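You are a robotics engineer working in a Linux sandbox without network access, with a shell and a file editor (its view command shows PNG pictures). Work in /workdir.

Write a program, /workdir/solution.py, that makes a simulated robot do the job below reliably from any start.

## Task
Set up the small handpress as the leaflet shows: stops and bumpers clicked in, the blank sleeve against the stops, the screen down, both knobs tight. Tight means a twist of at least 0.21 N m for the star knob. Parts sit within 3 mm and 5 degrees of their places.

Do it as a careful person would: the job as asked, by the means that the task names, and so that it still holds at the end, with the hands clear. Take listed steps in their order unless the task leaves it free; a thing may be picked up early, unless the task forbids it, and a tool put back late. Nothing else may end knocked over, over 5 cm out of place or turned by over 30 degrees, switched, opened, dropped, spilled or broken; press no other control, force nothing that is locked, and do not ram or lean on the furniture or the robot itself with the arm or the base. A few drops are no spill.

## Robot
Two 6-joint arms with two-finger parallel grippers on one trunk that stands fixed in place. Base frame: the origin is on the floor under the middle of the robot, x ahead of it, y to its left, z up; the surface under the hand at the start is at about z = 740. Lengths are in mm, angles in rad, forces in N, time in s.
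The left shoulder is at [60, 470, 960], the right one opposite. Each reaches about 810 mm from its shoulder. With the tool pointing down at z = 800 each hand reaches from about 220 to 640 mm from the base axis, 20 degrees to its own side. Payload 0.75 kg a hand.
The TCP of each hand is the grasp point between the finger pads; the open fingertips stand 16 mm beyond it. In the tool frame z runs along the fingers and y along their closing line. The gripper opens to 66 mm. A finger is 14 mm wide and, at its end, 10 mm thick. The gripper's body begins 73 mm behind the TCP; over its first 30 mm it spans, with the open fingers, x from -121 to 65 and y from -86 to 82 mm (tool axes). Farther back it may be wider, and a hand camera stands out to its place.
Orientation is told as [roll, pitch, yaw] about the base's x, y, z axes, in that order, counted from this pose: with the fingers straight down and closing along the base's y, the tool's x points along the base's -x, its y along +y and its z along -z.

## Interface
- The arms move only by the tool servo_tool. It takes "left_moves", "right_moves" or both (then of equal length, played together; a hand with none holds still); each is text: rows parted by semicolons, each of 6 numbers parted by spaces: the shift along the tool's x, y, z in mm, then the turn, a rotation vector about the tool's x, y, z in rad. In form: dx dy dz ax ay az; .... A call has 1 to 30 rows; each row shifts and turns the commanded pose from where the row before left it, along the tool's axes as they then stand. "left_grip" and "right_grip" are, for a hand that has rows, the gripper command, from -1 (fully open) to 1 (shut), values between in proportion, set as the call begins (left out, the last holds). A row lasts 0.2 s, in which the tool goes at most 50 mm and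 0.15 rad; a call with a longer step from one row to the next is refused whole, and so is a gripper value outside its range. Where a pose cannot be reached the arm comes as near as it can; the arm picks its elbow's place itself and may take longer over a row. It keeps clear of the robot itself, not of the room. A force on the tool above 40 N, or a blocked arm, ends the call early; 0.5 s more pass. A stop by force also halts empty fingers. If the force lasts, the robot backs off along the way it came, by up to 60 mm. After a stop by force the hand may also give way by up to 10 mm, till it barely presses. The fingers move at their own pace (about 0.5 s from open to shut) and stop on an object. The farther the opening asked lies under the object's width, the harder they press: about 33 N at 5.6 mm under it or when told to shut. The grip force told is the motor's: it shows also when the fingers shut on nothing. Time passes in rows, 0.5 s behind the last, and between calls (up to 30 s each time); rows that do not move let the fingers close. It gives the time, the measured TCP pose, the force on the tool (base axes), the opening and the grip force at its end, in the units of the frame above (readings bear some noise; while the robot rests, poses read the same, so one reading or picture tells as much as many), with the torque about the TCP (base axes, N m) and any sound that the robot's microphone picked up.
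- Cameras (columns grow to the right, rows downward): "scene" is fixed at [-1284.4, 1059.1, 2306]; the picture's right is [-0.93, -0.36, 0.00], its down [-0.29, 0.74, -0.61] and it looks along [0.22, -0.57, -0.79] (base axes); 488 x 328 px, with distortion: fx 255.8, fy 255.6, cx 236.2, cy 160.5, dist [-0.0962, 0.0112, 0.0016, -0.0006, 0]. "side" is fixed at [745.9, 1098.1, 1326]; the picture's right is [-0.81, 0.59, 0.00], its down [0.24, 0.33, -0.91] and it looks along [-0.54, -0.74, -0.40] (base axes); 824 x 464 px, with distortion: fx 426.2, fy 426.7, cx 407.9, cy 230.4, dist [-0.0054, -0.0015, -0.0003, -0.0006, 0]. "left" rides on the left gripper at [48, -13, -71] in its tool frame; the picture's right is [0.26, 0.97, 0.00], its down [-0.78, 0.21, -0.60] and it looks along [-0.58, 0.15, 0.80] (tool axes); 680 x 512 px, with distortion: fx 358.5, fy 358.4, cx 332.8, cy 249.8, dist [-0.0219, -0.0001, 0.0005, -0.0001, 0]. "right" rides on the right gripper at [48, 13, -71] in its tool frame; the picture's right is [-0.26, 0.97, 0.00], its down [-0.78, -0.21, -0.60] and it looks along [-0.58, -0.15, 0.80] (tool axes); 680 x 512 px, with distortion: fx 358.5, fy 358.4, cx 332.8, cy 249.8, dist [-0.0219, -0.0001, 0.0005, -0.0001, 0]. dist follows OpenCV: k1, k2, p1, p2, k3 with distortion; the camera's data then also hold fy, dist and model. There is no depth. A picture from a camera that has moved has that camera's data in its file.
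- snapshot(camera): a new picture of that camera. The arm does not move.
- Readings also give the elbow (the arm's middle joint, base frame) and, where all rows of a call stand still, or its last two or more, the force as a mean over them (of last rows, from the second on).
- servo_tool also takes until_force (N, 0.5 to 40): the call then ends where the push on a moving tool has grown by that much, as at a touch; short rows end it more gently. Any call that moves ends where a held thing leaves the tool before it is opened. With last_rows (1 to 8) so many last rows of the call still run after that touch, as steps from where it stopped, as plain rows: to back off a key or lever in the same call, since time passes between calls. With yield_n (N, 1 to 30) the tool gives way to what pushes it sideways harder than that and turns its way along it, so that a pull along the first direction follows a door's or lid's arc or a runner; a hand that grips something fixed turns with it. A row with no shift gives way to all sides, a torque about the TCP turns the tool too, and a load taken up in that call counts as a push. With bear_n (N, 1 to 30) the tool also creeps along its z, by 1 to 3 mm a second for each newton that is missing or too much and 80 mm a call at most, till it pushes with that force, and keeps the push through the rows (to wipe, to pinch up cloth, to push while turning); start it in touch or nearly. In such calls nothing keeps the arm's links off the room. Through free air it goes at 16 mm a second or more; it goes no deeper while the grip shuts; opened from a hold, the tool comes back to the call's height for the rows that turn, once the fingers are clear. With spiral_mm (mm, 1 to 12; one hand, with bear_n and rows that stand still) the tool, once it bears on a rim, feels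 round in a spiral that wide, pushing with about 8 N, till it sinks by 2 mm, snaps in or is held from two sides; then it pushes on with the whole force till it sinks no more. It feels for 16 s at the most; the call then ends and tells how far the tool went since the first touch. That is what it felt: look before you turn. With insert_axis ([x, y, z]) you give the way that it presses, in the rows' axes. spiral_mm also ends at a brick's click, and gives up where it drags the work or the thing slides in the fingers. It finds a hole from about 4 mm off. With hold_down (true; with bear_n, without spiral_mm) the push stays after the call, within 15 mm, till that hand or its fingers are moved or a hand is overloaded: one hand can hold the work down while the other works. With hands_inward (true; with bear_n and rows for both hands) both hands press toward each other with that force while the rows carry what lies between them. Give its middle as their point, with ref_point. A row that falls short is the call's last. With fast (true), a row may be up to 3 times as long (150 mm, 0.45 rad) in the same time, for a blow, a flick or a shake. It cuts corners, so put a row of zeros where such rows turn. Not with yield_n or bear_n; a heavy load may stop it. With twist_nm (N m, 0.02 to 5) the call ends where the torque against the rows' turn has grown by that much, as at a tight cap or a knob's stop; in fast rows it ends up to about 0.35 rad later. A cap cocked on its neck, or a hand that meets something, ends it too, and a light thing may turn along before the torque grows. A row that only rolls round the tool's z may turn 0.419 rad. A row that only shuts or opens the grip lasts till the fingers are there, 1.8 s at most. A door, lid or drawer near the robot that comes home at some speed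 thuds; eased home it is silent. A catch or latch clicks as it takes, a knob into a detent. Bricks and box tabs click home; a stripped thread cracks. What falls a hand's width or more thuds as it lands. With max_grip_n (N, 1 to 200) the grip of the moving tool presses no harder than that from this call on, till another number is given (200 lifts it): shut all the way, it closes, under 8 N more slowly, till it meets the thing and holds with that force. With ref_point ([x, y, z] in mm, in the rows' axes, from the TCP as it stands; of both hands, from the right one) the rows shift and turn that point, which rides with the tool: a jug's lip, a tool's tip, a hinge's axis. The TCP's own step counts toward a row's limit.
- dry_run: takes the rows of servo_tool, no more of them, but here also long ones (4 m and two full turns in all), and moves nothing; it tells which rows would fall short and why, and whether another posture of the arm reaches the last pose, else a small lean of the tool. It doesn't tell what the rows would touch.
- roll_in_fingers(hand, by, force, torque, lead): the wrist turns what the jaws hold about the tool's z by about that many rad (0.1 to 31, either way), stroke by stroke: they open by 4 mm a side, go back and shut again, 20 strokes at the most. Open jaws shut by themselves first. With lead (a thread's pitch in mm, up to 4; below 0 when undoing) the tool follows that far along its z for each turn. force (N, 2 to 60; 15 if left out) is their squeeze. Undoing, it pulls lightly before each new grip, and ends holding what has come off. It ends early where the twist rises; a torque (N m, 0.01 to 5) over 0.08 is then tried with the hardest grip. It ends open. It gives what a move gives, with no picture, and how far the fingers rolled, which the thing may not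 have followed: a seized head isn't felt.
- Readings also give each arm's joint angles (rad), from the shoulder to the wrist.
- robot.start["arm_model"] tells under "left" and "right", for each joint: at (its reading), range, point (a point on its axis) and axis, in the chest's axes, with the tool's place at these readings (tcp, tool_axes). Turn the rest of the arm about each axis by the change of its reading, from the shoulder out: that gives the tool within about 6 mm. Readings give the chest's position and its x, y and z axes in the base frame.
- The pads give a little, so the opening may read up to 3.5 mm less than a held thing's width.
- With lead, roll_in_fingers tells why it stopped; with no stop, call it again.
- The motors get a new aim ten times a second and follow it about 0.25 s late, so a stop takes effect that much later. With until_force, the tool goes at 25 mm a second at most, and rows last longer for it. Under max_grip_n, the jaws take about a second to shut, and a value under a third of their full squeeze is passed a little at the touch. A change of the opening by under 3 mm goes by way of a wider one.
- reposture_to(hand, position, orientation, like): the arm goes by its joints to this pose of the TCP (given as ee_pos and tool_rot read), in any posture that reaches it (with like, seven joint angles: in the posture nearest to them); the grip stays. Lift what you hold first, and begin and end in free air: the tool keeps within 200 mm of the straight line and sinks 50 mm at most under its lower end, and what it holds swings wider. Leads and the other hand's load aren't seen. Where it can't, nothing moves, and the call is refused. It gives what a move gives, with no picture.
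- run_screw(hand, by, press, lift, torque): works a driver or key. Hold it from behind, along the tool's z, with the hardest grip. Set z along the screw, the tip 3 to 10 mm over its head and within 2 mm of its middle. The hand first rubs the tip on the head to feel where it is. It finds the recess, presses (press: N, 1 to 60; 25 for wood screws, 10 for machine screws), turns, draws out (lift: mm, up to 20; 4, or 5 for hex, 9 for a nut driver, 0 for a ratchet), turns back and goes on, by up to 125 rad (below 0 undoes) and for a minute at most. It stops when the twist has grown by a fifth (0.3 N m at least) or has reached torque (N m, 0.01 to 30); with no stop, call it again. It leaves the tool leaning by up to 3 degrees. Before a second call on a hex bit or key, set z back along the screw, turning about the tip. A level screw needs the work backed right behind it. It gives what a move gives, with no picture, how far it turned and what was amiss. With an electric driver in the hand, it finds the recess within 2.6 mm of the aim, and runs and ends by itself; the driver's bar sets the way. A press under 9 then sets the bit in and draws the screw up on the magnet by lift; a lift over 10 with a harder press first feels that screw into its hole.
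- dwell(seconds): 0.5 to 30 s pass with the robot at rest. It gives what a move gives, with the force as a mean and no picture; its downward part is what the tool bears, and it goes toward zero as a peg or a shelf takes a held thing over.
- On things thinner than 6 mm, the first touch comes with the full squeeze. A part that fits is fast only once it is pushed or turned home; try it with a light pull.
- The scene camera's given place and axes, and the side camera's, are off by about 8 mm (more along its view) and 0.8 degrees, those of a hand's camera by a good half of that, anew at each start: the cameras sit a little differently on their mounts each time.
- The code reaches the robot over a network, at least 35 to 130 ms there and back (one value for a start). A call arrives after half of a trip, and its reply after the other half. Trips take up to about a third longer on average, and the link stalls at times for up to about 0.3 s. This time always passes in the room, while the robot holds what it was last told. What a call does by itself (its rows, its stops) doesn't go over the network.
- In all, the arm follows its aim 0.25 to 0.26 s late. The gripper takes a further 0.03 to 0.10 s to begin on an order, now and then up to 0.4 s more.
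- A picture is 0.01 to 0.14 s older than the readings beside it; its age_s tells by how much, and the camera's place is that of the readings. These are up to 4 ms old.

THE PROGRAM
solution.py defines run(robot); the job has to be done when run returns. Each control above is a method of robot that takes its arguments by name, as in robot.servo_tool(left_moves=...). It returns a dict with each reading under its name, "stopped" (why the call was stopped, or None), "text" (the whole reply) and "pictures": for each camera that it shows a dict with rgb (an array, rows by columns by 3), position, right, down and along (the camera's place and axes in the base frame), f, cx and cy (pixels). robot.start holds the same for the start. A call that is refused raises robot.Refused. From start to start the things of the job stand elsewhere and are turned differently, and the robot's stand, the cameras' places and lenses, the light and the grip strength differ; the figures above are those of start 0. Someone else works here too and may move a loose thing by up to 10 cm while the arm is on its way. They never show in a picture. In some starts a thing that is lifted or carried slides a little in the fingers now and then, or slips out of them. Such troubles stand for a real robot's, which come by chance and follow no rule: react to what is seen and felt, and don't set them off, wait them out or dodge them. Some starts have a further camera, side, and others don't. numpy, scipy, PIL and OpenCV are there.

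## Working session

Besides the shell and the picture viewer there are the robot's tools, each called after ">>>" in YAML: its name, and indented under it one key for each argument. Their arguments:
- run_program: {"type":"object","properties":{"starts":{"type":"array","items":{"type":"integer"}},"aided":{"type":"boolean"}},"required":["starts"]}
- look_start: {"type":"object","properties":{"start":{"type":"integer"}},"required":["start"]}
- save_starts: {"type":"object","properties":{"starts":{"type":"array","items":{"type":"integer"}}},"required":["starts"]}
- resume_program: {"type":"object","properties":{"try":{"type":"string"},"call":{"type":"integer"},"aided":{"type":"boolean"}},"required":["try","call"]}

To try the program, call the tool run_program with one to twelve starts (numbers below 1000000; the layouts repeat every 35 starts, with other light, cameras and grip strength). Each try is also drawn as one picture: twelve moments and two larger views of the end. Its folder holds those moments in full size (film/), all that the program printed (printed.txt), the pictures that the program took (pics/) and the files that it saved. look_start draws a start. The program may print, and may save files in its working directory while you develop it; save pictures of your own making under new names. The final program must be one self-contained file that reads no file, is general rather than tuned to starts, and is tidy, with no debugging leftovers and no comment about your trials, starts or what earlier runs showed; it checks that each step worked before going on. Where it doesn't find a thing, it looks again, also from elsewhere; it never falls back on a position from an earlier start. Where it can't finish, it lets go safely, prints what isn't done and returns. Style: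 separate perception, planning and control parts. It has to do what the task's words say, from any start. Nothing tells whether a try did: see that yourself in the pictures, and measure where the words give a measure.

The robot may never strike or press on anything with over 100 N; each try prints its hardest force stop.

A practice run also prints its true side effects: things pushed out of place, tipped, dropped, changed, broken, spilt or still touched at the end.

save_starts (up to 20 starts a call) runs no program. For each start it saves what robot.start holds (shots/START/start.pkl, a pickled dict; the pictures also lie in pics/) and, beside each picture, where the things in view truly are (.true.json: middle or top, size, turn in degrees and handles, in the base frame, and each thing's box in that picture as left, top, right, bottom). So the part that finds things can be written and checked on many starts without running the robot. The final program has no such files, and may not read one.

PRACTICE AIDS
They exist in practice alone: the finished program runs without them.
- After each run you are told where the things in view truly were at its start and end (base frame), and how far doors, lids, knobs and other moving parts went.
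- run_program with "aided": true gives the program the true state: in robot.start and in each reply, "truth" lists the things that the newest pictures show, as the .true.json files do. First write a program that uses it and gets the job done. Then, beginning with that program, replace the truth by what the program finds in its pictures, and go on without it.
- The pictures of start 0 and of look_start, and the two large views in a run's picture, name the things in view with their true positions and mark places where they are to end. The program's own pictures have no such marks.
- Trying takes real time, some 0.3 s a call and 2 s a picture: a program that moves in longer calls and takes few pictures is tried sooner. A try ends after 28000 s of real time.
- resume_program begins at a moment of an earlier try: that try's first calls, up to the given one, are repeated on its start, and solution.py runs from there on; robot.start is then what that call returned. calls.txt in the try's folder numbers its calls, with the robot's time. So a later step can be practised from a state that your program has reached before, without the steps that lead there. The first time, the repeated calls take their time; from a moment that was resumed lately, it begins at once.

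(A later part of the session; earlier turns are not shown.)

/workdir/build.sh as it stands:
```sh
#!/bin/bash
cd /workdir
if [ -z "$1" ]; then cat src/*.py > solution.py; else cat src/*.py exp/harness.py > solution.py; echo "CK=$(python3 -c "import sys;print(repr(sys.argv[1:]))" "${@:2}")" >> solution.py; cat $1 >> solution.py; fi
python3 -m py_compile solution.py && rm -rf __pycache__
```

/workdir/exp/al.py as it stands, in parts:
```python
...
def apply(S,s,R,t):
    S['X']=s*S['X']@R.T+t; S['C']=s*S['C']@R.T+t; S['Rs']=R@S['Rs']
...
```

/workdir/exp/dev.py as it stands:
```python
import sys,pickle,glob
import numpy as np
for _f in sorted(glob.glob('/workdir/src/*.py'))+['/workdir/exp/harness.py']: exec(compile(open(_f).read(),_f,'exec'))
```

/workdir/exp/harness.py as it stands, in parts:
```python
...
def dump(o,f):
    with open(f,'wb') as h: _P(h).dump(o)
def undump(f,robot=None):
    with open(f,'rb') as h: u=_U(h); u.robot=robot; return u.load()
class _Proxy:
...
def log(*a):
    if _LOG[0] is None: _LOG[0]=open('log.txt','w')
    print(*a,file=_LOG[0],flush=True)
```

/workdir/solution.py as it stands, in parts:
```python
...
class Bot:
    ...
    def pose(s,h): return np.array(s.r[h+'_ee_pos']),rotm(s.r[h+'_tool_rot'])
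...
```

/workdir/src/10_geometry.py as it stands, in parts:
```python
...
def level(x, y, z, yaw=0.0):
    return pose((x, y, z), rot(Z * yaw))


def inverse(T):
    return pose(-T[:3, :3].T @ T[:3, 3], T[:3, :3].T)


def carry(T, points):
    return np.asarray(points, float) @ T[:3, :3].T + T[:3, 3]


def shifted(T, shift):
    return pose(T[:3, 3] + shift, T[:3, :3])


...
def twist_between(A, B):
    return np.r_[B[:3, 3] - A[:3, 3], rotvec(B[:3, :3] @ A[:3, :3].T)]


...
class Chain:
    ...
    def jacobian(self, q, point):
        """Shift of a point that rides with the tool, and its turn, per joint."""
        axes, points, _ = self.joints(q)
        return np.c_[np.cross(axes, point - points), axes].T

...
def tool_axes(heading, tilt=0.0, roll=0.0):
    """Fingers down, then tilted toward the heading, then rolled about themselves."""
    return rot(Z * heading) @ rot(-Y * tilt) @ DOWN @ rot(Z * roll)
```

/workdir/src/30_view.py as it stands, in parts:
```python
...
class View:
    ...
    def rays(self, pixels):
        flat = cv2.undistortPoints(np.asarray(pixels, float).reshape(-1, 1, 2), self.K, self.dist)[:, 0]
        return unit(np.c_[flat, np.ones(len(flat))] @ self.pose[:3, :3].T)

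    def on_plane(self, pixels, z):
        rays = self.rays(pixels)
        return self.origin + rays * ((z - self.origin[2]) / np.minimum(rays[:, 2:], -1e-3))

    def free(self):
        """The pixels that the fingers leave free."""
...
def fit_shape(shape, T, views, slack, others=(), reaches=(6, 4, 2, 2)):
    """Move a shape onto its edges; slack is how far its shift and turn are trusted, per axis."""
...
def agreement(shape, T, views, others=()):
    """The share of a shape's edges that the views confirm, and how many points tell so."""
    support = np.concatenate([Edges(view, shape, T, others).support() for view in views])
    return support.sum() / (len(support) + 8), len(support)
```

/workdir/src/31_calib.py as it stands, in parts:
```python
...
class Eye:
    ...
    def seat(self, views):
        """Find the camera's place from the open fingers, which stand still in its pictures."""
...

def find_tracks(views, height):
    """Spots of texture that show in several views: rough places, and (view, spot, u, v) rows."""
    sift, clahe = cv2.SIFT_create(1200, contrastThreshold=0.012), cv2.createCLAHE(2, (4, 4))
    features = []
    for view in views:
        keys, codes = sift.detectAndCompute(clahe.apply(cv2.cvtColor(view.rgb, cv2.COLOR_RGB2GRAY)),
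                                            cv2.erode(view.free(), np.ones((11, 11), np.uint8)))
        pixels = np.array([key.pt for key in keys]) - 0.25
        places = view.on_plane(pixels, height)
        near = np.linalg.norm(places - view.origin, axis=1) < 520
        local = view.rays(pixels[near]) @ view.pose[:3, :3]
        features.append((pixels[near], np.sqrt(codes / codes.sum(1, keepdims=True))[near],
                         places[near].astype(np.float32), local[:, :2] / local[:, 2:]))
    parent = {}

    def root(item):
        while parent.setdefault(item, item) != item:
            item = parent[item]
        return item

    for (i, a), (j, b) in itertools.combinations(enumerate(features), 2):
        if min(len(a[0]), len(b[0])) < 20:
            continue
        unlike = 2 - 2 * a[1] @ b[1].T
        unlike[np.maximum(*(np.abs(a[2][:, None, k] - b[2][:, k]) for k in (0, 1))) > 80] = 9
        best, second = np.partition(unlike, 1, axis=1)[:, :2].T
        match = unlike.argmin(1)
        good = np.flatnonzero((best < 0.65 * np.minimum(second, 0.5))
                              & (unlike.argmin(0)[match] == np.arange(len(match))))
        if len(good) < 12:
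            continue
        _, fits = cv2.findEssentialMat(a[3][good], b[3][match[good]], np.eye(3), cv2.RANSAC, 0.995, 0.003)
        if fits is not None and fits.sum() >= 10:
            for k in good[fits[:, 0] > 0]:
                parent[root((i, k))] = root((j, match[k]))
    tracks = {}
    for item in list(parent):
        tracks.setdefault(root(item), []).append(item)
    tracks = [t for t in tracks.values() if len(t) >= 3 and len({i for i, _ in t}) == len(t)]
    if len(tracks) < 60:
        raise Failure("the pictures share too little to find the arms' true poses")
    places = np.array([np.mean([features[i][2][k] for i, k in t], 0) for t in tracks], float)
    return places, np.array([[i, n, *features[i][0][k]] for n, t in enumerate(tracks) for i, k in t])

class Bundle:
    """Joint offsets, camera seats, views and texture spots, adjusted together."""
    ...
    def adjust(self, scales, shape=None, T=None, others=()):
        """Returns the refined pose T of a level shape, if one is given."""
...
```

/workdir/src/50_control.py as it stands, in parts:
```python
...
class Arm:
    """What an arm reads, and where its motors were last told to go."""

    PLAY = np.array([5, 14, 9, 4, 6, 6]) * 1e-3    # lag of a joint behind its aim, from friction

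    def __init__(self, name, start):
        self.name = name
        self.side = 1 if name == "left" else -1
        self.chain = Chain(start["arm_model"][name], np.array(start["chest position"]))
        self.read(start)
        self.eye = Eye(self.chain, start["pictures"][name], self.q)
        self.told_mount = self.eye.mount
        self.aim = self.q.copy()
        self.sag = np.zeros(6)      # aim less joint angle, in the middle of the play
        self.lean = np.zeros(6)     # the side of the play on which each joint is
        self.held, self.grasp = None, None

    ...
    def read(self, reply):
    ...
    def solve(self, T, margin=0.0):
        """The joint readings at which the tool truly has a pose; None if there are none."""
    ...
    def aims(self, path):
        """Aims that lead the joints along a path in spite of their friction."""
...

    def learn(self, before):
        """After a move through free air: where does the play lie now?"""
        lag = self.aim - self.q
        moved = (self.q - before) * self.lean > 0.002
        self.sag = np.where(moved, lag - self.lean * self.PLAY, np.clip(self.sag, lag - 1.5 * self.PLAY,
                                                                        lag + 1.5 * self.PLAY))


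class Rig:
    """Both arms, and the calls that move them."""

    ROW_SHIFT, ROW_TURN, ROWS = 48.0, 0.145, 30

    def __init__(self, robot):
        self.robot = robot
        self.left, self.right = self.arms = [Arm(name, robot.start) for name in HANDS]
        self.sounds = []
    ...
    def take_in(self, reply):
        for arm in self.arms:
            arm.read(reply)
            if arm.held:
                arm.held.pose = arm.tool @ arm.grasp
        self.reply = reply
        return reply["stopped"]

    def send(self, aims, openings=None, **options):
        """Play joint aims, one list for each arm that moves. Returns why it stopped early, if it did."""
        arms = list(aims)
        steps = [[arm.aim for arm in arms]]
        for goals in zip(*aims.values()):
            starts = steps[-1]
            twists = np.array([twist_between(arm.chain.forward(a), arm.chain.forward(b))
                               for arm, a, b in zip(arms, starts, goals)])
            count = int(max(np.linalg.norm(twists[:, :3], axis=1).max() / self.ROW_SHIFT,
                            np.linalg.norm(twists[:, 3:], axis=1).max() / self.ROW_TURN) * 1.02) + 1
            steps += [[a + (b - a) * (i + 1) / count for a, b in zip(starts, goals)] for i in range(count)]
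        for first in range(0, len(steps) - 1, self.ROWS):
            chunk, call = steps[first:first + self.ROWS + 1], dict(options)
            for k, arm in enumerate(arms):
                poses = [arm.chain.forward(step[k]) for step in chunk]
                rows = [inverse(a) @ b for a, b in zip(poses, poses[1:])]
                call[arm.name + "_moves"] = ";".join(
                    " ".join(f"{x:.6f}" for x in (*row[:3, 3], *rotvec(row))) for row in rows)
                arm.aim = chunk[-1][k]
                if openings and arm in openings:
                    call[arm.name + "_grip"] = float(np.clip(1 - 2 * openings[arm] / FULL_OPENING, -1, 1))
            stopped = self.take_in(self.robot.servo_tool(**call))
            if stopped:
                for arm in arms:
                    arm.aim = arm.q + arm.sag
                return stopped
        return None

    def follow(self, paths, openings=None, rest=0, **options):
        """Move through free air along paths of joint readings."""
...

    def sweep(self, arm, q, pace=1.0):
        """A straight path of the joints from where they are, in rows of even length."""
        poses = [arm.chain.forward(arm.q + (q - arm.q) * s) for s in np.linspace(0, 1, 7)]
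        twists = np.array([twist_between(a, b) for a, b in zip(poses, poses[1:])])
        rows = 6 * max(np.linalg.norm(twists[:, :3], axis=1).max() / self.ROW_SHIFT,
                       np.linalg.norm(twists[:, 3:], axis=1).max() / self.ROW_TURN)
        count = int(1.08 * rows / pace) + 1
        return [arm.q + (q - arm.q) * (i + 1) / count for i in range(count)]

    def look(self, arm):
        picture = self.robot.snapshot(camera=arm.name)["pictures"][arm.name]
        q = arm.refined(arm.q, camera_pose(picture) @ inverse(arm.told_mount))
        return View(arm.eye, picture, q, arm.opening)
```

```bash
cd /workdir; python3 - <<'EOF'
s=open('src/50_control.py').read()
s=s.replace('''    def learn(self, before):''','''    def trim(self, T, point, lever):
        """The joint steps that bring a point of the tool nearest to where it is at pose T.

        Joints move in little jerks, so those with a long lever are spared for small errors.
        Also returns the size of the error, turns counted at the given lever.
        """
        here, weight = carry(self.tool, point), np.array([1, 1, 1, lever, lever, lever])
        miss = np.r_[carry(T, point) - here, twist_between(self.tool, T)[3:]] * weight
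        rows = self.chain.jacobian(self.q + self.eye.offsets, here) * weight[:, None]
        best = (miss @ miss, np.zeros(6))
        for used in np.array(list(itertools.product((False, True), repeat=6))[1:]):
            step = np.zeros(6)
            step[used] = np.linalg.lstsq(rows[:, used], miss, rcond=None)[0]
            jerk = used * (0.0007 + 0.12 * self.PLAY * (step * self.lean < 0))
            cost = np.sum((rows @ step - miss) ** 2) + np.sum((rows * jerk) ** 2) + 50 * step @ step
            best = min(best, (cost, step), key=lambda choice: choice[0])
        return best[1], np.linalg.norm(miss)

    def learn(self, before):''')
s=s.replace('''    def sweep(self''','''    def settle(self, arm, T, point=FINGERTIP, tolerance=0.6, lever=50.0, tries=5):
        """Correct the tool's pose till a point of it is where it belongs. Returns the error left."""
        for attempt in range(tries + 1):
            step, error = arm.trim(T, point, lever)
            if error < tolerance or attempt == tries or not step.any():
                return error
            aim, before = np.where(step == 0, arm.aim, arm.aims([arm.q + step])[0]), arm.q
            self.send({arm: [aim, aim]})
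            arm.learn(before)

    def sweep(self''')
open('src/50_control.py','w').write(s)
s=open('src/31_calib.py').read()
a=s.index('def find_tracks'); b=s.index('    parent = {}')
s=s[:a]+'''def find_tracks(views, height):
    """Spots of texture that show in several views: rough places, and (view, spot, u, v) rows."""
    sift, clahe = cv2.SIFT_create(1500, contrastThreshold=0.012), cv2.createCLAHE(2, (4, 4))
    features = []
    for view in views:
        keys, codes = sift.detectAndCompute(clahe.apply(cv2.cvtColor(view.rgb, cv2.COLOR_RGB2GRAY)),
                                            cv2.erode(view.free(), np.ones((11, 11), np.uint8)))
        if not keys:
            raise Failure("a camera shows nothing")
        pixels = np.array([key.pt for key in keys]) - 0.25
        places = view.on_plane(pixels, height)
        near = np.linalg.norm(places - view.origin, axis=1) < 560
        local = view.rays(pixels) @ view.pose[:3, :3]
        features.append((pixels[near], np.sqrt(codes / codes.sum(1, keepdims=True))[near],
                         places[near].astype(np.float32), (local[:, :2] / local[:, 2:])[near]))
'''+s[b:]
a=s.index('        if min(len(a[0]), len(b[0])) < 20:'); b=s.index('    tracks = {}')
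s=s[:a]+'''        close = np.maximum(*(np.abs(a[2][:, None, k] - b[2][:, k]) for k in (0, 1))) < 80
        ours, theirs = np.flatnonzero(close.any(1)), np.flatnonzero(close.any(0))
        if min(len(ours), len(theirs)) < 40:
            continue
        alike = (a[1][ours] @ b[1][theirs].T) * close[np.ix_(ours, theirs)]
        match, mutual, n = alike.argmax(1), alike.argmax(0), np.arange(len(ours))
        best = alike[n, match]
        alike[n, match] = 0
        good = (1 - best < 0.65 * np.minimum(1 - alike.max(1), 0.25)) & (mutual[match] == n)
        ours, theirs = ours[good], theirs[match[good]]
        if len(ours) < 12:
            continue
        _, fits = cv2.findEssentialMat(a[3][ours], b[3][theirs], np.eye(3), cv2.RANSAC, 0.99, 0.003, 150)
        if fits is not None and fits.sum() >= 10:
            for k, m in zip(ours[fits[:, 0] > 0], theirs[fits[:, 0] > 0]):
                parent[root((i, k))] = root((j, m))
'''+s[b:]
open('src/31_calib.py','w').write(s)
EOF
cat > exp/common.py <<'EOF'
SURVEY = [(0.68, 0.3, 1.39, 0.41, 1.45, 0.61), (0.68, 0.35, 1.57, 0.39, 0.89, 1.43),
          (-0.05, 0.51, 1.22, 0.62, 1.43, 1.24), (-0.33, 0.66, 0.98, 0.58, 1.94, 0.81),
          (0.14, 0.52, 1.08, 0.33, 1.93, 0.36), (-0.38, 0.34, 1.42, 0.09, 1.87, -0.72),
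          (0.22, 0.11, 1.76, -0.51, 1.48, -1.45), (0.8, 0.25, 1.65, -0.63, 0.85, -1.57),
          (0.68, 0.6, 0.99, -0.58, 1.71, -0.51), (0.35, -0.1, 1.95, -0.3, 1.35, 0.2)]
def survey(rig):
    views=[]
    for q in np.array(SURVEY):
        rig.follow({arm: rig.sweep(arm, q) for arm in rig.arms}, rest=2)
        views += [rig.look(arm) for arm in rig.arms]
    return views
def truth_pose(t):
    c=np.array(t['centre']); R=rot(Z*t['yaw']*DEG); n=t['name']
    if n=='press bed': return BED,level(c[0],c[1],770,(t['yaw']+90)*DEG)
    if n=='glass platen': return PLATEN,level(c[0],c[1],c[2]-4.2,(t['yaw']+90)*DEG)
    if n=='sleeve screen': return SCREEN,level(c[0],c[1],c[2]-10,(t['yaw']+90)*DEG)
    if n=='screen board': return BOARD,level(c[0],c[1],748,(t['yaw']+90)*DEG)
    if n=='blank sleeve': return SLEEVE,level(c[0],c[1],c[2]-1.2,t['yaw']*DEG)
    if n=='small squeegee': return SQUEEGEE,level(c[0],c[1],c[2]-36.3,t['yaw']*DEG)
    if n=='star knob': return KNOB,level(c[0],c[1],c[2]-11.2,t['yaw']*DEG)
    if n=='clamp jaw': return JAW,pose(c,R@rot(Z*90*DEG)@rot(-Y*t['tilt']*DEG))@pose((-3.2,0,0))
    if n in('register stop','screen bumper'): return (STOP if n[0]=='r' else BUMPER),pose(c,R@rot(X*t['tilt']*DEG))@pose((0,0,2.3))
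    return None,None
EOF
cat > exp/t1.py <<'EOF'
def run(robot):
    robot=_Proxy(robot); rig=Rig(robot); t0=time.time()
    views=survey(rig); dump((views,list(robot.truth.values())),'survey.pkl'); log('survey',robot.t,time.time()-t0)
    for arm in rig.arms: arm.eye.seat([v for v in views if v.eye is arm.eye])
    B=Bundle(views,755); B.adjust([20,12,8,5,3,2,1,.7,.5,.5]); log('cal',time.time()-t0,len(B.spots),B.error,[a.eye.offsets*1000 for a in rig.arms])
    T0=[truth_pose(t)[1] for t in robot.truth.values() if t['name']=='press bed'][0]
    bed=fit_shape(BED.shape,T0,views,[6,6,6,.02,.02,.03],reaches=(12,8,6,4,2,2)); log('bed',twist_between(T0,bed)*[1,1,1,57,57,57],agreement(BED.shape,bed,views))
    dump((rig,bed),'ck1.pkl'); log('calls',robot.n)
    arm=rig.right; rng=np.random.default_rng(1)
    def at(p,tilt):
        p=carry(bed,p); hd=np.arctan2(*(p-arm.chain.shoulder)[1::-1]); return pose(p,tool_axes(hd,tilt*DEG))@pose(-FINGERTIP)
    def goto(T,tol=.5,**k):
        q=arm.solve(T)
        if q is None: log('unreach'); return
        rig.follow({arm:rig.sweep(arm,q)},rest=1,**k); E=[]
        for i in range(6):
            st,e=arm.trim(T,FINGERTIP,50); E.append(e)
            if i==0: log('  dq0',np.round((q-arm.q)*1000,1),'lean',arm.lean.astype(int),'sag',np.round(arm.sag*1000))
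            if e<tol or not st.any(): break
            q0=arm.q; l0=arm.lean; rig.settle(arm,T,tolerance=tol,tries=1); log('     want',np.round(st*1000,1),'got',np.round((arm.q-q0)*1000,1),'rev',(st*l0<0).astype(int))
        log('err',np.round(E,1))
    for k in range(8):
        p=np.array([rng.uniform(-150,0),rng.uniform(-40,40),70]); ti=rng.uniform(20,40)
        goto(at(p,ti)); goto(at(p-[0,0,30],ti))
    # touch
    for tilt in (20,35):
        p=np.array([-120,-35.,30]); goto(at(p,tilt),openings={arm:0}); p[2]=8; goto(at(p,tilt)); q0=arm.q; a0=arm.aim
        for dz in [2,4,6,8,10,12,15,20,25,30,40,50,20,0]:
            q=arm.solve(at(p-[0,0,dz],tilt)); s=rig.send({arm:[a0+q-q0]*2}); log('touch',dz,carry(inverse(bed)@arm.tool,FINGERTIP),arm.force,s)
            if s: break
        p[2]=40; goto(at(p,tilt))
    # pull the bed
    sg=np.sign(bed[0,0]); p=np.array([-10-12*sg,-8,40.]); goto(at(p,15)); p[2]=-4; goto(at(p,15),1.5); q0=arm.q; a0=arm.aim
    for dx in range(10,120,10):
        q=arm.solve(at(p-[dx*sg,0,0],15)); s=rig.send({arm:[a0+q-q0]*2}); h=carry(inverse(bed)@arm.tool,FINGERTIP); log('pull',dx,h,arm.force,s)
        if s or (p[0]-h[0])*sg>(45 if bed[0,3]<500 else 80): break
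    arm.aim=arm.q+arm.sag*0+(arm.aim-arm.q); T=shifted(arm.tool,[3,0,60]); goto(T); rig.look(arm)
EOF
cat exp/common.py >> exp/harness.py; rm exp/common.py; ./build.sh exp/t1.py; wc -l solution.py
```

```text
990 solution.py
```

>>> run_program:
  starts: [4,8,17]
  aided: true

```text
start 4: the program crashed; ended at 163 s after 146 calls; force stops 1, the hardest at 40 N; side effects: none; picture: runs/008_start4/film.png
truly, at the start (base frame, mm): press bed middle [472.0, -100.0, 761.0], turned -90.0 degrees; glass platen middle [458.0, 134.0, 762.0], turned -89.0 degrees; blank sleeve middle [462.0, -507.0, 759.0], turned 0.0 degrees; sleeve screen middle [449.0, 332.0, 768.0], turned 89.0 degrees; clamp jaw middle [286.0, -360.0, 748.0], turned 41.0 degrees; clamp jaw middle [659.0, -383.0, 744.0], turned -99.0 degrees; small squeegee middle [587.0, -395.0, 787.0], turned -90.0 degrees; register stop middle [321.0, -251.0, 746.0], turned 107.0 degrees; register stop middle [382.0, -252.0, 746.0], turned 98.0 degrees; screen bumper middle [490.0, -261.0, 747.0], turned 1.0 degrees; screen bumper middle [572.0, -286.0, 755.0], turned -90.0 degrees; star knob middle [379.0, -353.0, 759.0], turned 138.0 degrees; star knob middle [377.0, -433.0, 759.0], turned -90.0 degrees; screen board middle [457.0, 231.0, 749.0], turned -89.0 degrees; screen hinge middle [614.0, -75.0, 775.0], turned to -0.0 degrees (shut 0.0, open 65.0); fittings board middle [462.0, -410.0, 754.0], turned -90.0 degrees
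truly, at the end (base frame, mm): press bed middle [472.0, -100.0, 761.0], turned -90.0 degrees; glass platen middle [458.0, 134.0, 762.0], turned -89.0 degrees; blank sleeve middle [462.0, -507.0, 759.0], turned 0.0 degrees; sleeve screen middle [449.0, 332.0, 768.0], turned 89.0 degrees; clamp jaw middle [286.0, -360.0, 748.0], turned 41.0 degrees; clamp jaw middle [659.0, -383.0, 744.0], turned -99.0 degrees; small squeegee middle [587.0, -395.0, 787.0], turned -90.0 degrees; screen bumper middle [490.0, -261.0, 747.0], turned 1.0 degrees; star knob middle [379.0, -353.0, 759.0], turned 138.0 degrees; star knob middle [377.0, -433.0, 759.0], turned -90.0 degrees; screen hinge middle [614.0, -75.0, 775.0], turned to -0.0 degrees (shut 0.0, open 65.0); green t-shirt middle [498.0, 537.0, 766.0]; fittings board middle [462.0, -410.0, 754.0], turned -90.0 degrees; screen board middle [457.0, 231.0, 749.0], turned -89.0 degrees; leaflet middle [786.0, -77.0, 873.0], turned -88.0 degrees
truly, parts that move: screen hinge turns from 0 (shut) to 65 (open) degrees: -0 at the start, -0 to -0 on the way, -0 at the end
Traceback (most recent call last):
  File "solution.py", line 982, in run
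    q=arm.solve(at(p-[0,0,dz],tilt)); s=rig.send({arm:[a0+q-q0]*2}); log('touch',dz,carry(inverse(bed)@arm.tool,FINGERTIP),arm.force,s)
                                                       ~~^~
TypeError: unsupported operand type(s) for +: 'float' and 'NoneType'

start 8: the program crashed; ended at 184 s after 165 calls; force stops 1, the hardest at 40 N; side effects: none; picture: runs/008_start8/film.png
truly, at the start (base frame, mm): press bed middle [522.0, -50.0, 761.0], turned -90.0 degrees; glass platen middle [535.0, 185.0, 762.0], turned -94.0 degrees; blank sleeve middle [514.0, -463.0, 759.0], turned 1.0 degrees; sleeve screen middle [545.0, 324.0, 768.0], turned -94.0 degrees; clamp jaw middle [330.0, -403.0, 748.0], turned 105.0 degrees; clamp jaw middle [480.0, -541.0, 744.0], turned 163.0 degrees; small squeegee middle [637.0, -348.0, 787.0], turned -89.0 degrees; register stop middle [389.0, -202.0, 746.0], turned 105.0 degrees; register stop middle [515.0, -217.0, 746.0], turned 79.0 degrees; screen bumper middle [539.0, -278.0, 755.0], turned -125.0 degrees; screen bumper middle [620.0, -215.0, 747.0], turned -141.0 degrees; star knob middle [402.0, -338.0, 759.0], turned -161.0 degrees; star knob middle [483.0, -401.0, 759.0], turned 18.0 degrees; fittings board middle [512.0, -366.0, 754.0], turned -89.0 degrees; screen hinge middle [664.0, -25.0, 775.0], turned to -0.0 degrees (shut 0.0, open 65.0)
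truly, at the end (base frame, mm): press bed middle [522.0, -50.0, 761.0], turned -90.0 degrees; glass platen middle [535.0, 185.0, 762.0], turned -94.0 degrees; blank sleeve middle [514.0, -463.0, 759.0], turned 1.0 degrees; sleeve screen middle [545.0, 324.0, 768.0], turned -94.0 degrees; clamp jaw middle [330.0, -403.0, 748.0], turned 105.0 degrees; clamp jaw middle [480.0, -541.0, 744.0], turned 163.0 degrees; small squeegee middle [637.0, -348.0, 787.0], turned -89.0 degrees; register stop middle [515.0, -217.0, 746.0], turned 79.0 degrees; screen bumper middle [620.0, -215.0, 747.0], turned -141.0 degrees; star knob middle [402.0, -338.0, 759.0], turned -161.0 degrees; star knob middle [483.0, -401.0, 759.0], turned 18.0 degrees; screen hinge middle [664.0, -25.0, 775.0], turned to -0.0 degrees (shut 0.0, open 65.0); fittings board middle [512.0, -366.0, 754.0], turned -89.0 degrees; screen board middle [542.0, 282.0, 749.0], turned -94.0 degrees; green t-shirt middle [548.0, 588.0, 766.0]; leaflet middle [849.0, -66.0, 873.0], turned -93.0 degrees
truly, parts that move: screen hinge turns from 0 (shut) to 65 (open) degrees: -0 at the start, -0 to -0 on the way, -0 at the end
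Traceback (most recent call last):
  File "solution.py", line 982, in run
    q=arm.solve(at(p-[0,0,dz],tilt)); s=rig.send({arm:[a0+q-q0]*2}); log('touch',dz,carry(inverse(bed)@arm.tool,FINGERTIP),arm.force,s)
                                                       ~~^~
TypeError: unsupported operand type(s) for +: 'float' and 'NoneType'

start 17: the program crashed; ended at 165 s after 146 calls; force stops 1, the hardest at 40 N; side effects: none; picture: runs/008_start17/film.png
truly, at the start (base frame, mm): press bed middle [472.0, -100.0, 761.0], turned -90.0 degrees; glass platen middle [480.0, 135.0, 762.0], turned -79.0 degrees; blank sleeve middle [462.0, -507.0, 759.0], turned 0.0 degrees; sleeve screen middle [455.0, 272.0, 768.0], turned -79.0 degrees; clamp jaw middle [482.0, -583.0, 744.0], turned -146.0 degrees; clamp jaw middle [682.0, -366.0, 744.0], turned 127.0 degrees; small squeegee middle [587.0, -395.0, 787.0], turned -90.0 degrees; register stop middle [317.0, -256.0, 746.0], turned 150.0 degrees; register stop middle [382.0, -305.0, 760.0], turned -90.0 degrees; register stop middle [432.0, -305.0, 760.0], turned -90.0 degrees; screen bumper middle [482.0, -305.0, 761.0], turned -90.0 degrees; screen bumper middle [507.0, -258.0, 747.0], turned -64.0 degrees; star knob middle [415.0, -377.0, 759.0], turned -117.0 degrees; star knob middle [377.0, -433.0, 759.0], turned -90.0 degrees; fittings board middle [462.0, -410.0, 754.0], turned -90.0 degrees; screen board middle [462.0, 231.0, 749.0], turned -79.0 degrees
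truly, at the end (base frame, mm): press bed middle [472.0, -100.0, 761.0], turned -90.0 degrees; glass platen middle [480.0, 135.0, 762.0], turned -79.0 degrees; blank sleeve middle [462.0, -507.0, 759.0], turned 0.0 degrees; sleeve screen middle [455.0, 272.0, 768.0], turned -79.0 degrees; clamp jaw middle [482.0, -583.0, 744.0], turned -146.0 degrees; clamp jaw middle [682.0, -366.0, 744.0], turned 127.0 degrees; small squeegee middle [587.0, -395.0, 787.0], turned -90.0 degrees; star knob middle [415.0, -377.0, 759.0], turned -117.0 degrees; star knob middle [377.0, -433.0, 759.0], turned -90.0 degrees; screen hinge middle [614.0, -75.0, 775.0], turned to -0.0 degrees (shut 0.0, open 65.0); green t-shirt middle [498.0, 537.0, 766.0]; fittings board middle [462.0, -410.0, 754.0], turned -90.0 degrees; screen board middle [462.0, 231.0, 749.0], turned -79.0 degrees; leaflet middle [791.0, -106.0, 873.0], turned -94.0 degrees
truly, parts that move: screen hinge turns from 0 (shut) to 65 (open) degrees: -0 at the start, -0 to -0 on the way, -0 at the end
Traceback (most recent call last):
  File "solution.py", line 982, in run
    q=arm.solve(at(p-[0,0,dz],tilt)); s=rig.send({arm:[a0+q-q0]*2}); log('touch',dz,carry(inverse(bed)@arm.tool,FINGERTIP),arm.force,s)
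                                                       ~~^~
TypeError: unsupported operand type(s) for +: 'float' and 'NoneType'
```

```bash
cd /workdir; cat > exp/t2.py <<'EOF'
def run(robot):
    robot=_Proxy(robot); rig=Rig(robot); arm=rig.right; D=[]; rng=np.random.default_rng(0)
    rig.send({rig.left:rig.sweep(rig.left,np.array(SURVEY[-1]))})
    def rec(tag): D.append((tag,robot.t,arm.aim.copy(),arm.q.copy(),arm.force,arm.torque))
    def dw(): rig.take_in(robot.dwell(seconds=0.5)); rec('dwell')
    rec('start'); rig.send({arm:[arm.aim]}); rec('zero'); dw()
    q0=arm.solve(pose((480,-70,860),tool_axes(43*DEG,25*DEG))); rig.send({arm:rig.sweep(arm,q0)}); rec('go'); dw(); dw()
    for j in range(6):
        for d in (20,20,4,4,-4,-4,-4,-4,-4,-8,-20,30,-30):
            rig.send({arm:[arm.aim+np.eye(6)[j]*d/1000]}); rec('j%d'%j)
            if abs(d)>=20: dw()
    for k in range(25):
        rig.send({arm:[q0+rng.normal(0,.012,6)]}); rec('rnd')
        if k%3==0: dw()
    dump(D,'D.pkl')
EOF
./build.sh exp/t2.py
```

```text
(no output)
```

>>> run_program:
  starts: [4]
  aided: true

```text
start 4: the program ran to its end; ended at 130 s after 148 calls; force stops 0; side effects: none; picture: runs/009_start4/film.png
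truly, at the start (base frame, mm): press bed middle [472.0, -100.0, 761.0], turned -90.0 degrees; glass platen middle [458.0, 134.0, 762.0], turned -89.0 degrees; blank sleeve middle [462.0, -507.0, 759.0], turned 0.0 degrees; sleeve screen middle [449.0, 332.0, 768.0], turned 89.0 degrees; clamp jaw middle [286.0, -360.0, 748.0], turned 41.0 degrees; clamp jaw middle [659.0, -383.0, 744.0], turned -99.0 degrees; small squeegee middle [587.0, -395.0, 787.0], turned -90.0 degrees; register stop middle [321.0, -251.0, 746.0], turned 107.0 degrees; register stop middle [382.0, -252.0, 746.0], turned 98.0 degrees; screen bumper middle [490.0, -261.0, 747.0], turned 1.0 degrees; screen bumper middle [572.0, -286.0, 755.0], turned -90.0 degrees; star knob middle [379.0, -353.0, 759.0], turned 138.0 degrees; star knob middle [377.0, -433.0, 759.0], turned -90.0 degrees; screen board middle [457.0, 231.0, 749.0], turned -89.0 degrees; screen hinge middle [614.0, -75.0, 775.0], turned to -0.0 degrees (shut 0.0, open 65.0); fittings board middle [462.0, -410.0, 754.0], turned -90.0 degrees
truly, at the end (base frame, mm): press bed middle [472.0, -100.0, 761.0], turned -90.0 degrees; glass platen middle [458.0, 134.0, 762.0], turned -89.0 degrees; blank sleeve middle [462.0, -507.0, 759.0], turned 0.0 degrees; sleeve screen middle [449.0, 332.0, 768.0], turned 89.0 degrees; clamp jaw middle [286.0, -360.0, 748.0], turned 41.0 degrees; clamp jaw middle [659.0, -383.0, 744.0], turned -99.0 degrees; small squeegee middle [587.0, -395.0, 787.0], turned -90.0 degrees; star knob middle [379.0, -353.0, 759.0], turned 138.0 degrees; star knob middle [377.0, -433.0, 759.0], turned -90.0 degrees; screen hinge middle [614.0, -75.0, 775.0], turned to -0.0 degrees (shut 0.0, open 65.0);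 green t-shirt middle [498.0, 537.0, 766.0]; leaflet middle [786.0, -77.0, 873.0], turned -88.0 degrees; screen board middle [457.0, 231.0, 749.0], turned -89.0 degrees; fittings board middle [462.0, -410.0, 754.0], turned -90.0 degrees
truly, parts that move: screen hinge turns from 0 (shut) to 65 (open) degrees: -0 at the start, -0 to -0 on the way, -0 at the end
```

```bash
cd /workdir; cat > exp/an2.py <<'EOF'
exec(open('/workdir/exp/dev.py').read())
D=undump('runs/009_start4/D.pkl'); q0=D[3][2]; print(q0)
f=lambda v:' '.join('%5.1f'%x for x in v)
for d in D[:6]: print(d[0],d[1],f((d[3]-d[2])*1000))
for j in range(6):
    idx=[i for i,d in enumerate(D) if d[0]=='j%d'%j]; s=''
    for i in idx:
        s+=' %+d:%.1f'%(round((D[i][2]-D[i-1][2])[j]*1000),(D[i][3]-D[i][2])[j]*1000)
        if D[i+1][0]=='dwell': s+='>%.1f'%((D[i+1][3]-D[i][2])[j]*1000)
    print(j,s); print('    others sd',f(np.std([(D[i][3]-D[i-1][3]-(D[i][2]-D[i-1][2]))*1000 for i in idx],0)))
for i,d in enumerate(D):
    if i>len(D)-20: print(d[0],f((d[2]-D[i-1][2])*1000),'|',f((d[3]-d[2])*1000))
EOF
python3 exp/an2.py
```

```text
[ 0.76  0.63  1.38 -0.01  0.7   0.02]
start 2.6   0.4   0.1   0.3  -0.2  -0.4  -1.5
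zero 3.4   0.4   0.1   0.3  -0.2  -0.4  -1.5
dwell 4.5   0.4   0.1   0.3  -0.2  -0.4  -1.5
go 6.6  -4.0 -10.3  13.7  -1.0  10.2  -4.2
dwell 7.7  -3.4  -6.6   6.7  -2.3  10.3  -2.9
dwell 8.8  -3.7  -6.9   7.6  -0.9   7.8  -4.1
0  +20:-1.5>-1.1 +20:-2.8>-2.4 +4:-6.2 +4:-4.8 -4:-0.8 -4:3.2 -4:2.7 -4:1.1 -4:2.8 -8:0.9 -20:-0.1>-0.5 +30:0.7>1.1 -30:0.8>1.5
    others sd   2.3   1.4   2.4   1.7   2.8   3.4
1  +20:-2.7>-2.1 +20:-5.4>-5.1 +4:-2.7 +4:-3.5 -4:2.9 -4:6.9 -4:10.7 -4:15.0 -4:18.4 -8:26.0 -20:25.7>24.7 +30:-4.4>-1.3 -30:27.7>26.8
    others sd   0.3  12.0   1.1   0.8   2.9   0.9
2  +20:-16.6>-14.9 +20:-16.3>-15.5 +4:-10.7 +4:-14.0 -4:-10.0 -4:-7.1 -4:-4.4 -4:-2.1 -4:0.4 -8:2.4 -20:7.3>7.1 +30:-13.1>-10.9 -30:2.6>0.6
    others sd   0.3   0.7   7.8   0.7   2.7   1.0
3  +20:-4.1>-4.2 +20:-9.4>-6.7 +4:-10.8 +4:-5.5 -4:-0.3 -4:-4.1 -4:-0.1 -4:-1.7 -4:3.5 -8:4.4 -20:6.6>5.2 +30:-9.2>-6.3 -30:1.3>-2.4
    others sd   0.3   0.6   1.1   5.8   1.3   3.0
4  +20:6.7>7.8 +20:-0.6>-0.4 +4:7.7 +4:3.9 -4:8.3 -4:12.6 -4:16.9 -4:10.0 -4:14.2 -8:14.5 -20:16.0>16.7 +30:3.4>3.3 -30:17.3>15.4
    others sd   0.3   0.4   0.5   0.9   7.1   0.9
5  +20:-2.8>-2.8 +20:-7.0>-6.9 +4:-1.3 +4:-5.3 -4:-1.3 -4:2.7 -4:6.7 -4:1.0 -4:5.1 -8:10.5 -20:7.9>9.2 +30:-7.5>-7.5 -30:6.2>3.4
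    others sd   0.3   0.5   1.1   2.5   1.4   7.4
rnd  24.2  29.9 -13.3 -20.5  -3.3  11.3 |  -2.6   2.6  -5.7   2.6   8.5  -3.9
rnd  -7.0 -23.3  14.3  10.6  -8.6   3.0 |   1.3  26.3 -19.9  -4.5  15.7  -4.0
dwell   0.0   0.0   0.0   0.0   0.0   0.0 |   1.0  25.9 -19.4  -4.5  15.6  -3.5
rnd -11.5  31.4 -19.6   8.2   3.4 -24.3 |  -0.6   3.2  -2.1  -5.5   7.2   3.6
rnd -15.9 -16.5   4.7  23.1  -4.5  33.4 |  -0.8  20.5  -8.7  -1.3  12.5  -7.8
rnd  11.9  11.3 -12.2 -24.4  12.1  -7.9 |  -1.9   9.0  -1.5  -3.1   3.4   4.3
dwell   0.0   0.0   0.0   0.0   0.0   0.0 |  -2.3   9.3  -2.4  -2.4   4.0   1.7
rnd   5.4 -25.9 -10.9  -8.0   3.0  -0.5 |  -1.9  29.9   2.6  -4.2   4.3   4.5
rnd  -3.9  -5.9  26.6   1.5 -14.6  -4.4 |   1.2  31.5 -18.5   1.1  15.2  -6.9
rnd -25.0  17.5 -17.5  16.7   7.6  -5.0 |  -0.6  13.5  -0.5  -6.8   7.6  -1.0
dwell   0.0   0.0   0.0   0.0   0.0   0.0 |  -0.3  12.5   0.6  -7.8   5.7   1.8
rnd  35.3 -13.7  24.0   7.4  11.0  11.6 |   2.1  26.3  -8.5  -5.6  -0.8   1.2
rnd   1.1  19.2 -16.1 -25.8 -11.7 -23.2 |   1.3   7.2   3.3  -3.5   7.2   1.4
rnd -26.5  -7.0  -7.7   4.8 -10.9  12.5 |   0.1  13.8   0.6  -5.0  12.3  -4.8
dwell   0.0   0.0   0.0   0.0   0.0   0.0 |   0.1  13.7  -0.3  -4.6  12.1  -5.9
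rnd  21.4  12.8   6.7  24.9  29.3  10.6 |  -1.1   0.8  -7.4  -4.7   5.1  -0.6
rnd -32.7  -1.1   4.2  -7.4 -12.4  -9.2 |  -1.7   2.6  -9.2  -0.5  12.5  -2.1
rnd  32.2 -19.1 -26.9  -6.4 -14.1   8.4 |   4.2  20.7   6.4  -9.3   6.3   5.6
dwell   0.0   0.0   0.0   0.0   0.0   0.0 |   4.3  20.8   3.9  -9.6   6.6   5.8
```

```bash
cd /workdir
python3 - <<'EOF'
s=open('src/50_control.py').read()
s=s.replace('''    PLAY = np.array([5, 14, 9, 4, 6, 6]) * 1e-3    # lag of a joint behind its aim, from friction
''','''    PLAY = np.array([1.2, 14, 7.5, 4, 5, 4]) * 1e-3      # lag of a joint behind its aim, from friction
    JERK = np.array([1.6, 1.8, 2.4, 2.4, 2.4, 2.4]) * 1e-3   # scatter of where it comes to rest
''')
s=s.replace("self.sag = np.zeros(6)      # aim","self.sag = np.array([0, -9, 4, 0, -7, 0]) * 1e-3    # aim")
s=s.replace('''            jerk = used * (0.0007 + 0.12 * self.PLAY * (step * self.lean < 0))
            cost = np.sum((rows @ step - miss) ** 2) + np.sum((rows * jerk) ** 2) + 50 * step @ step''','''            cost = np.sum((rows @ step - miss) ** 2) + 0.7 * np.sum((rows * used * self.JERK) ** 2) + 300 * step @ step''')
a=s.index('        lag = self.aim - self.q'); b=s.index('class Rig')
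s=s[:a]+'''        lag = self.aim - self.q
        moved = (self.q - before) * self.lean > 0.002
        self.sag = self.sag + 0.35 * moved * (lag - self.lean * self.PLAY - self.sag)
        self.sag = np.clip(self.sag, lag - self.PLAY - 0.005, lag + self.PLAY + 0.005)


'''+s[b:]
s=s.replace('''                    arm.aim = arm.q + arm.sag
''','''                    arm.aim = arm.q.copy()
''')
s=s.replace('''            aim, before = np.where(step == 0, arm.aim, arm.aims([arm.q + step])[0]), arm.q
            self.send({arm: [aim, aim]})
''','''            aim, before = np.where(step == 0, arm.aim, arm.aims([arm.q + step])[0]), arm.q
            nudge = np.sign(step) * np.maximum(0.006 - np.abs(step), 0)     # breaks a sticking joint loose
            self.send({arm: [aim + nudge, aim]})
''')
open('src/50_control.py','w').write(s)
EOF
cat > exp/t1.py <<'EOF'
def run(robot):
    robot=_Proxy(robot); rig,bed=undump(CK[0],robot)
    arm=rig.right; rng=np.random.default_rng(1); arm.sag=np.array([0, -9, 4, 0, -7, 0]) * 1e-3
    def at(p,tilt):
        p=carry(bed,p); hd=np.arctan2(*(p-arm.chain.shoulder)[1::-1]); return pose(p,tool_axes(hd,tilt*DEG))@pose(-FINGERTIP)
    def goto(T,tol=.6,**k):
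        q=arm.solve(T)
        if q is None: log('unreach'); return
        rig.follow({arm:rig.sweep(arm,q)},rest=1,**k); E=[]
        for i in range(6):
            st,e=arm.trim(T,FINGERTIP,40); E.append(e)
            if i==0: log('  dq0',np.round((q-arm.q)*1000,1),'lean',arm.lean.astype(int),'sag',np.round(arm.sag*1000))
            if e<tol or not st.any(): break
            q0=arm.q; l0=arm.lean; rig.settle(arm,T,tolerance=tol,lever=40,tries=1); log('     want',np.round(st*1000,1),'got',np.round((arm.q-q0)*1000,1),'rev',(st*l0<0).astype(int))
        log('err',np.round(E,1))
    for k in range(8):
        p=np.array([rng.uniform(-150,0),rng.uniform(-40,40),70]); ti=rng.uniform(20,35)
        goto(at(p,ti)); goto(at(p-[0,0,30],ti))
    sg=np.sign(bed[0,0]); p=np.array([-10-8*sg,-4,40.]); goto(at(p,22),openings={arm:0}); p[2]=-2; goto(at(p,22),1.5); q0=arm.q; a0=arm.aim
    for dx in range(10,150,10):
        q=arm.solve(at(p-[dx*sg,0,0],22)); s=rig.send({arm:[a0+q-q0]*2}); h=carry(inverse(bed)@arm.tool,FINGERTIP); log('pull',dx,h,arm.force,s)
        if s or (p[0]-h[0])*sg>80: break
    T=shifted(arm.tool,[3,0,0]); goto(T,3);  T=shifted(arm.tool,[0,0,80]); goto(T,3,openings={arm:66}); rig.look(arm)
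EOF
./build.sh exp/t1.py /workdir/runs/008_start8/ck1.pkl
```

```text
(no output)
```

>>> resume_program:
  try: "008_start8"
  call: 30
  aided: true

```text
start 8: the program ran to its end; ended at 170 s after 136 calls; force stops 0; side effects: none; picture: runs/010_start8/film.png
truly, at the start (base frame, mm): press bed middle [522.0, -50.0, 761.0], turned -90.0 degrees; glass platen middle [535.0, 185.0, 762.0], turned -94.0 degrees; blank sleeve middle [514.0, -463.0, 759.0], turned 1.0 degrees; sleeve screen middle [545.0, 324.0, 768.0], turned -94.0 degrees; clamp jaw middle [330.0, -403.0, 748.0], turned 105.0 degrees; clamp jaw middle [480.0, -541.0, 744.0], turned 163.0 degrees; small squeegee middle [637.0, -348.0, 787.0], turned -89.0 degrees; register stop middle [389.0, -202.0, 746.0], turned 105.0 degrees; register stop middle [515.0, -217.0, 746.0], turned 79.0 degrees; screen bumper middle [539.0, -278.0, 755.0], turned -125.0 degrees; screen bumper middle [620.0, -215.0, 747.0], turned -141.0 degrees; star knob middle [402.0, -338.0, 759.0], turned -161.0 degrees; star knob middle [483.0, -401.0, 759.0], turned 18.0 degrees; fittings board middle [512.0, -366.0, 754.0], turned -89.0 degrees; screen hinge middle [664.0, -25.0, 775.0], turned to -0.0 degrees (shut 0.0, open 65.0)
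truly, at the end (base frame, mm): press bed middle [436.0, -64.0, 759.0], turned -90.0 degrees; glass platen middle [535.0, 185.0, 762.0], turned -94.0 degrees; blank sleeve middle [514.0, -463.0, 759.0], turned 1.0 degrees; sleeve screen middle [545.0, 324.0, 768.0], turned -94.0 degrees; clamp jaw middle [330.0, -403.0, 748.0], turned 105.0 degrees; clamp jaw middle [480.0, -541.0, 744.0], turned 163.0 degrees; small squeegee middle [637.0, -348.0, 787.0], turned -89.0 degrees; register stop middle [389.0, -203.0, 746.0], turned 105.0 degrees; register stop middle [515.0, -217.0, 746.0], turned 79.0 degrees; screen bumper middle [620.0, -215.0, 747.0], turned -141.0 degrees; star knob middle [402.0, -338.0, 759.0], turned -161.0 degrees; star knob middle [483.0, -401.0, 759.0], turned 18.0 degrees; screen hinge middle [578.0, -39.0, 775.0], turned to -0.0 degrees (shut 0.0, open 65.0); fittings board middle [512.0, -366.0, 754.0], turned -89.0 degrees; screen board middle [542.0, 282.0, 749.0], turned -94.0 degrees; green t-shirt middle [548.0, 588.0, 766.0]
truly, parts that move: screen hinge turns from 0 (shut) to 65 (open) degrees: -0 at the start, -0 to -0 on the way, -0 at the end
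```

```bash
cd /workdir; grep -E "^(err|pull)" runs/010_start8/log.txt | tr '\n' ';'; echo; grep -v -E "^(err|pull)" runs/010_start8/log.txt | sed -n 10,36p | cut -c1-150
```

```text
err [4.1 3.  1.3 2.2 1.4 2.4];err [0.9 3.  2.8 2.2 1.9 1.7];err [4.3 1.8 3.9 3.8 4.4 1.2];err [1.9 2.  1.7 4.5 1.7 1.7];err [0.9 3.2 1.2 1.2 1.6 1.8];err [2.2 2.3 0.7 2.1 1.3 1.6];err [3.3 3.  1.5 2.9 0.9 3.5];err [2.2 1.9 1.6 1.3 1.1 1.5];err [3.6 2.  0.8 1.8 1.2 2.2];err [3.  2.5 3.2 1.7 3.  1.6];err [5.1 1.8 1.  1.2 1.5 2.4];err [1.6 2.1 2.1 0.7 1.4 1. ];err [4.8 3.1 1.5 0.7 0.9 1.5];err [3.5 1.6 0.9 1.5 1.5 0.9];err [4.1 3.4 1.4 2.2 1.5 1.3];err [4.5 2.5 4.1 1.7 1.9 1.5];err [0.7 1.  1.1 1.2 1.2 1.2];err [1.5];pull 10 [-20.02  -5.04  -5.9 ] [14.  12.8 -2.5] None;pull 20 [-23.81  -9.28  -4.33] [15.7 10.6 -0.7] None;pull 30 [-28.39 -12.59  -3.31] [14.8  8.5 -1. ] None;pull 40 [-33.48 -16.15  -2.8 ] [16.  10.3 -0.6] None;pull 50 [-40.09 -19.83  -2.37] [17.7  7.5  0.1] None;pull 60 [-47.21 -22.67  -1.92] [15.9  6.3 -0.1] None;pull 70 [-54.43 -25.11  -1.2 ] [17.3  5.3 -0.9] None;pull 80 [-60.68 -26.37  -0.78] [16.7  4.8  0.3] None;pull 90 [-68.26 -27.85  -0.15] [17.   3.9  1.3] None;pull 100 [-76.54 -29.24   0.05] [16.1  3.   2.9] None;pull 110 [-84.23 -30.11   0.55] [17.6  2.4  2.2] None;pull 120 [-95.66 -28.4    1.19] [15.5  2.5 -3. ] None;pull 130 [-112.34  -23.7     0.46] [13.8  3.8  0.9] None;err [1.4];err [2.4];
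     want [ 0.  -3.8  0.   0.  -4.5  0. ] got [  0.2  -2.5   6.4  -3.5 -11.    4.4] rev [0 1 0 0 0 0]
     want [ 0.  -4.3  0.   4.   0.  -4.5] got [-0.3 -0.8 -0.6  3.9  1.2  0.5] rev [0 0 0 1 0 1]
     want [ 0.  -3.4  0.   0.   0.  -4.9] got [ 0.1 -0.9  0.2 -0.1  0.6  0.2] rev [0 0 0 0 0 0]
     want [ 0.   0.  -3.7  0.   0.  -5. ] got [  0.1  -0.7  -5.9   6.1   0.1 -11.9] rev [0 0 1 0 0 0]
     want [ 0.   0.   0.  -5.7  6.   6.5] got [ -0.2  -4.6   1.  -12.1   5.5  15.6] rev [0 0 0 1 1 1]
  dq0 [  5.6   2.1 -13.1 -11.    6.9   5.8] lean [-1 -1  1  1 -1 -1] sag [  3. -11.   3.   9.  -2.  -4.]
     want [  0.    0.   -7.9  12.9   0.  -17.4] got [  1.2  -1.6  -0.3  13.2  -6.4 -20.1] rev [0 0 1 0 0 0]
     want [ 0.   0.   0.  -5.3 -6.3  7.4] got [ -0.7  -0.3 -11.3  -4.8   1.2  10.4] rev [0 0 0 1 0 1]
     want [ 0.   0.   8.   2.3  0.  -5.8] got [ 0.5 -0.2  3.   1.6 -5.7 -3.8] rev [0 0 1 1 0 1]
     want [ 0.   2.4  0.   0.  11.9  0. ] got [ 0.7  5.1  4.6  4.1 14.7 -5.8] rev [0 1 0 0 1 0]
     want [ 0.  -4.5  0.  -8.5 -9.   8.8] got [-0.2 -4.3  1.4 -9.  -7.6  8.5] rev [0 1 0 1 1 1]
     want [ 0.   0.   0.   0.  -4.7  0. ] got [-0.  -0.9  0.5 -0.   0.4  0. ] rev [0 0 0 0 0 0]
  dq0 [ -0.6  -2.1  -0.6   7.8  -1.3 -11.8] lean [ 1  1  1 -1 -1  1] sag [  2. -13.   3.  10.  -3.  -7.]
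     want [ 0.  -2.8  0.   5.2  0.  -9.2] got [ 0.1 -1.3  2.6  2.2 -1.3 -8. ] rev [0 1 0 1 0 1]
     want [ 0.   0.  -4.   2.4  0.   0. ] got [-0.3 -5.4  0.4  7.2 -2.  -6.1] rev [0 0 1 0 0 0]
     want [ 0.   3.2  0.  -3.2 -2.8  3.9] got [  0.3   0.1  -0.5  -6.2 -15.4   5.1] rev [0 1 0 1 0 1]
     want [ 0.   3.2  0.   0.  13.3  0. ] got [-0.1  0.  -0.2  1.8 21.2 -1.2] rev [0 0 0 0 1 0]
     want [ 0.   3.3  0.   0.  -7.8  0. ] got [-0.4  3.5 -5.3  0.3 -3.1 -0.6] rev [0 0 0 0 1 0]
     want [0.  0.  0.  2.1 6.2 0. ] got [ 0.7  0.1 -0.8  3.  13.5  6.3] rev [0 0 0 1 1 0]
  dq0 [-0.1 -1.6  3.2  0.2 -0.8 11.6] lean [ 1 -1  1 -1 -1 -1] sag [  2. -12.   4.  11.  -5.  -4.]
     want [ 0.   0.   0.   0.   3.2 11.9] got [-0.2 -3.5  7.8 -0.3  7.7 10.7] rev [0 0 0 0 1 1]
     want [  0.    0.    0.    0.  -14.6   0. ] got [  0.7  -3.6   4.5  -1.8 -20.    3.4] rev [0 0 0 0 1 0]
     want [0.  1.8 0.  0.  0.  0. ] got [ 0.3  3.  -0.1 -1.2  2.1 -0.3] rev [0 1 0 0 0 0]
     want [ 0.  0.  0.  0. -5.  0.] got [-0.2  0.7 -2.  -0.5 -9.   0.1] rev [0 0 0 0 0 0]
     want [0.  0.  0.  0.  6.9 0. ] got [ 0.4  0.7 -0.  -0.9 13.4  3. ] rev [0 0 0 0 1 0]
     want [ 0.   0.   0.   0.  -7.6  0. ] got [ -0.1  -0.7   1.8   0.6 -13.    1. ] rev [0 0 0 0 1 0]
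  dq0 [-1.5  1.9 -0.  -2.2  4.2 -1.3] lean [-1  1  1  1 -1 -1] sag [ 2. -9. -1. 10. -2. -6.]
```

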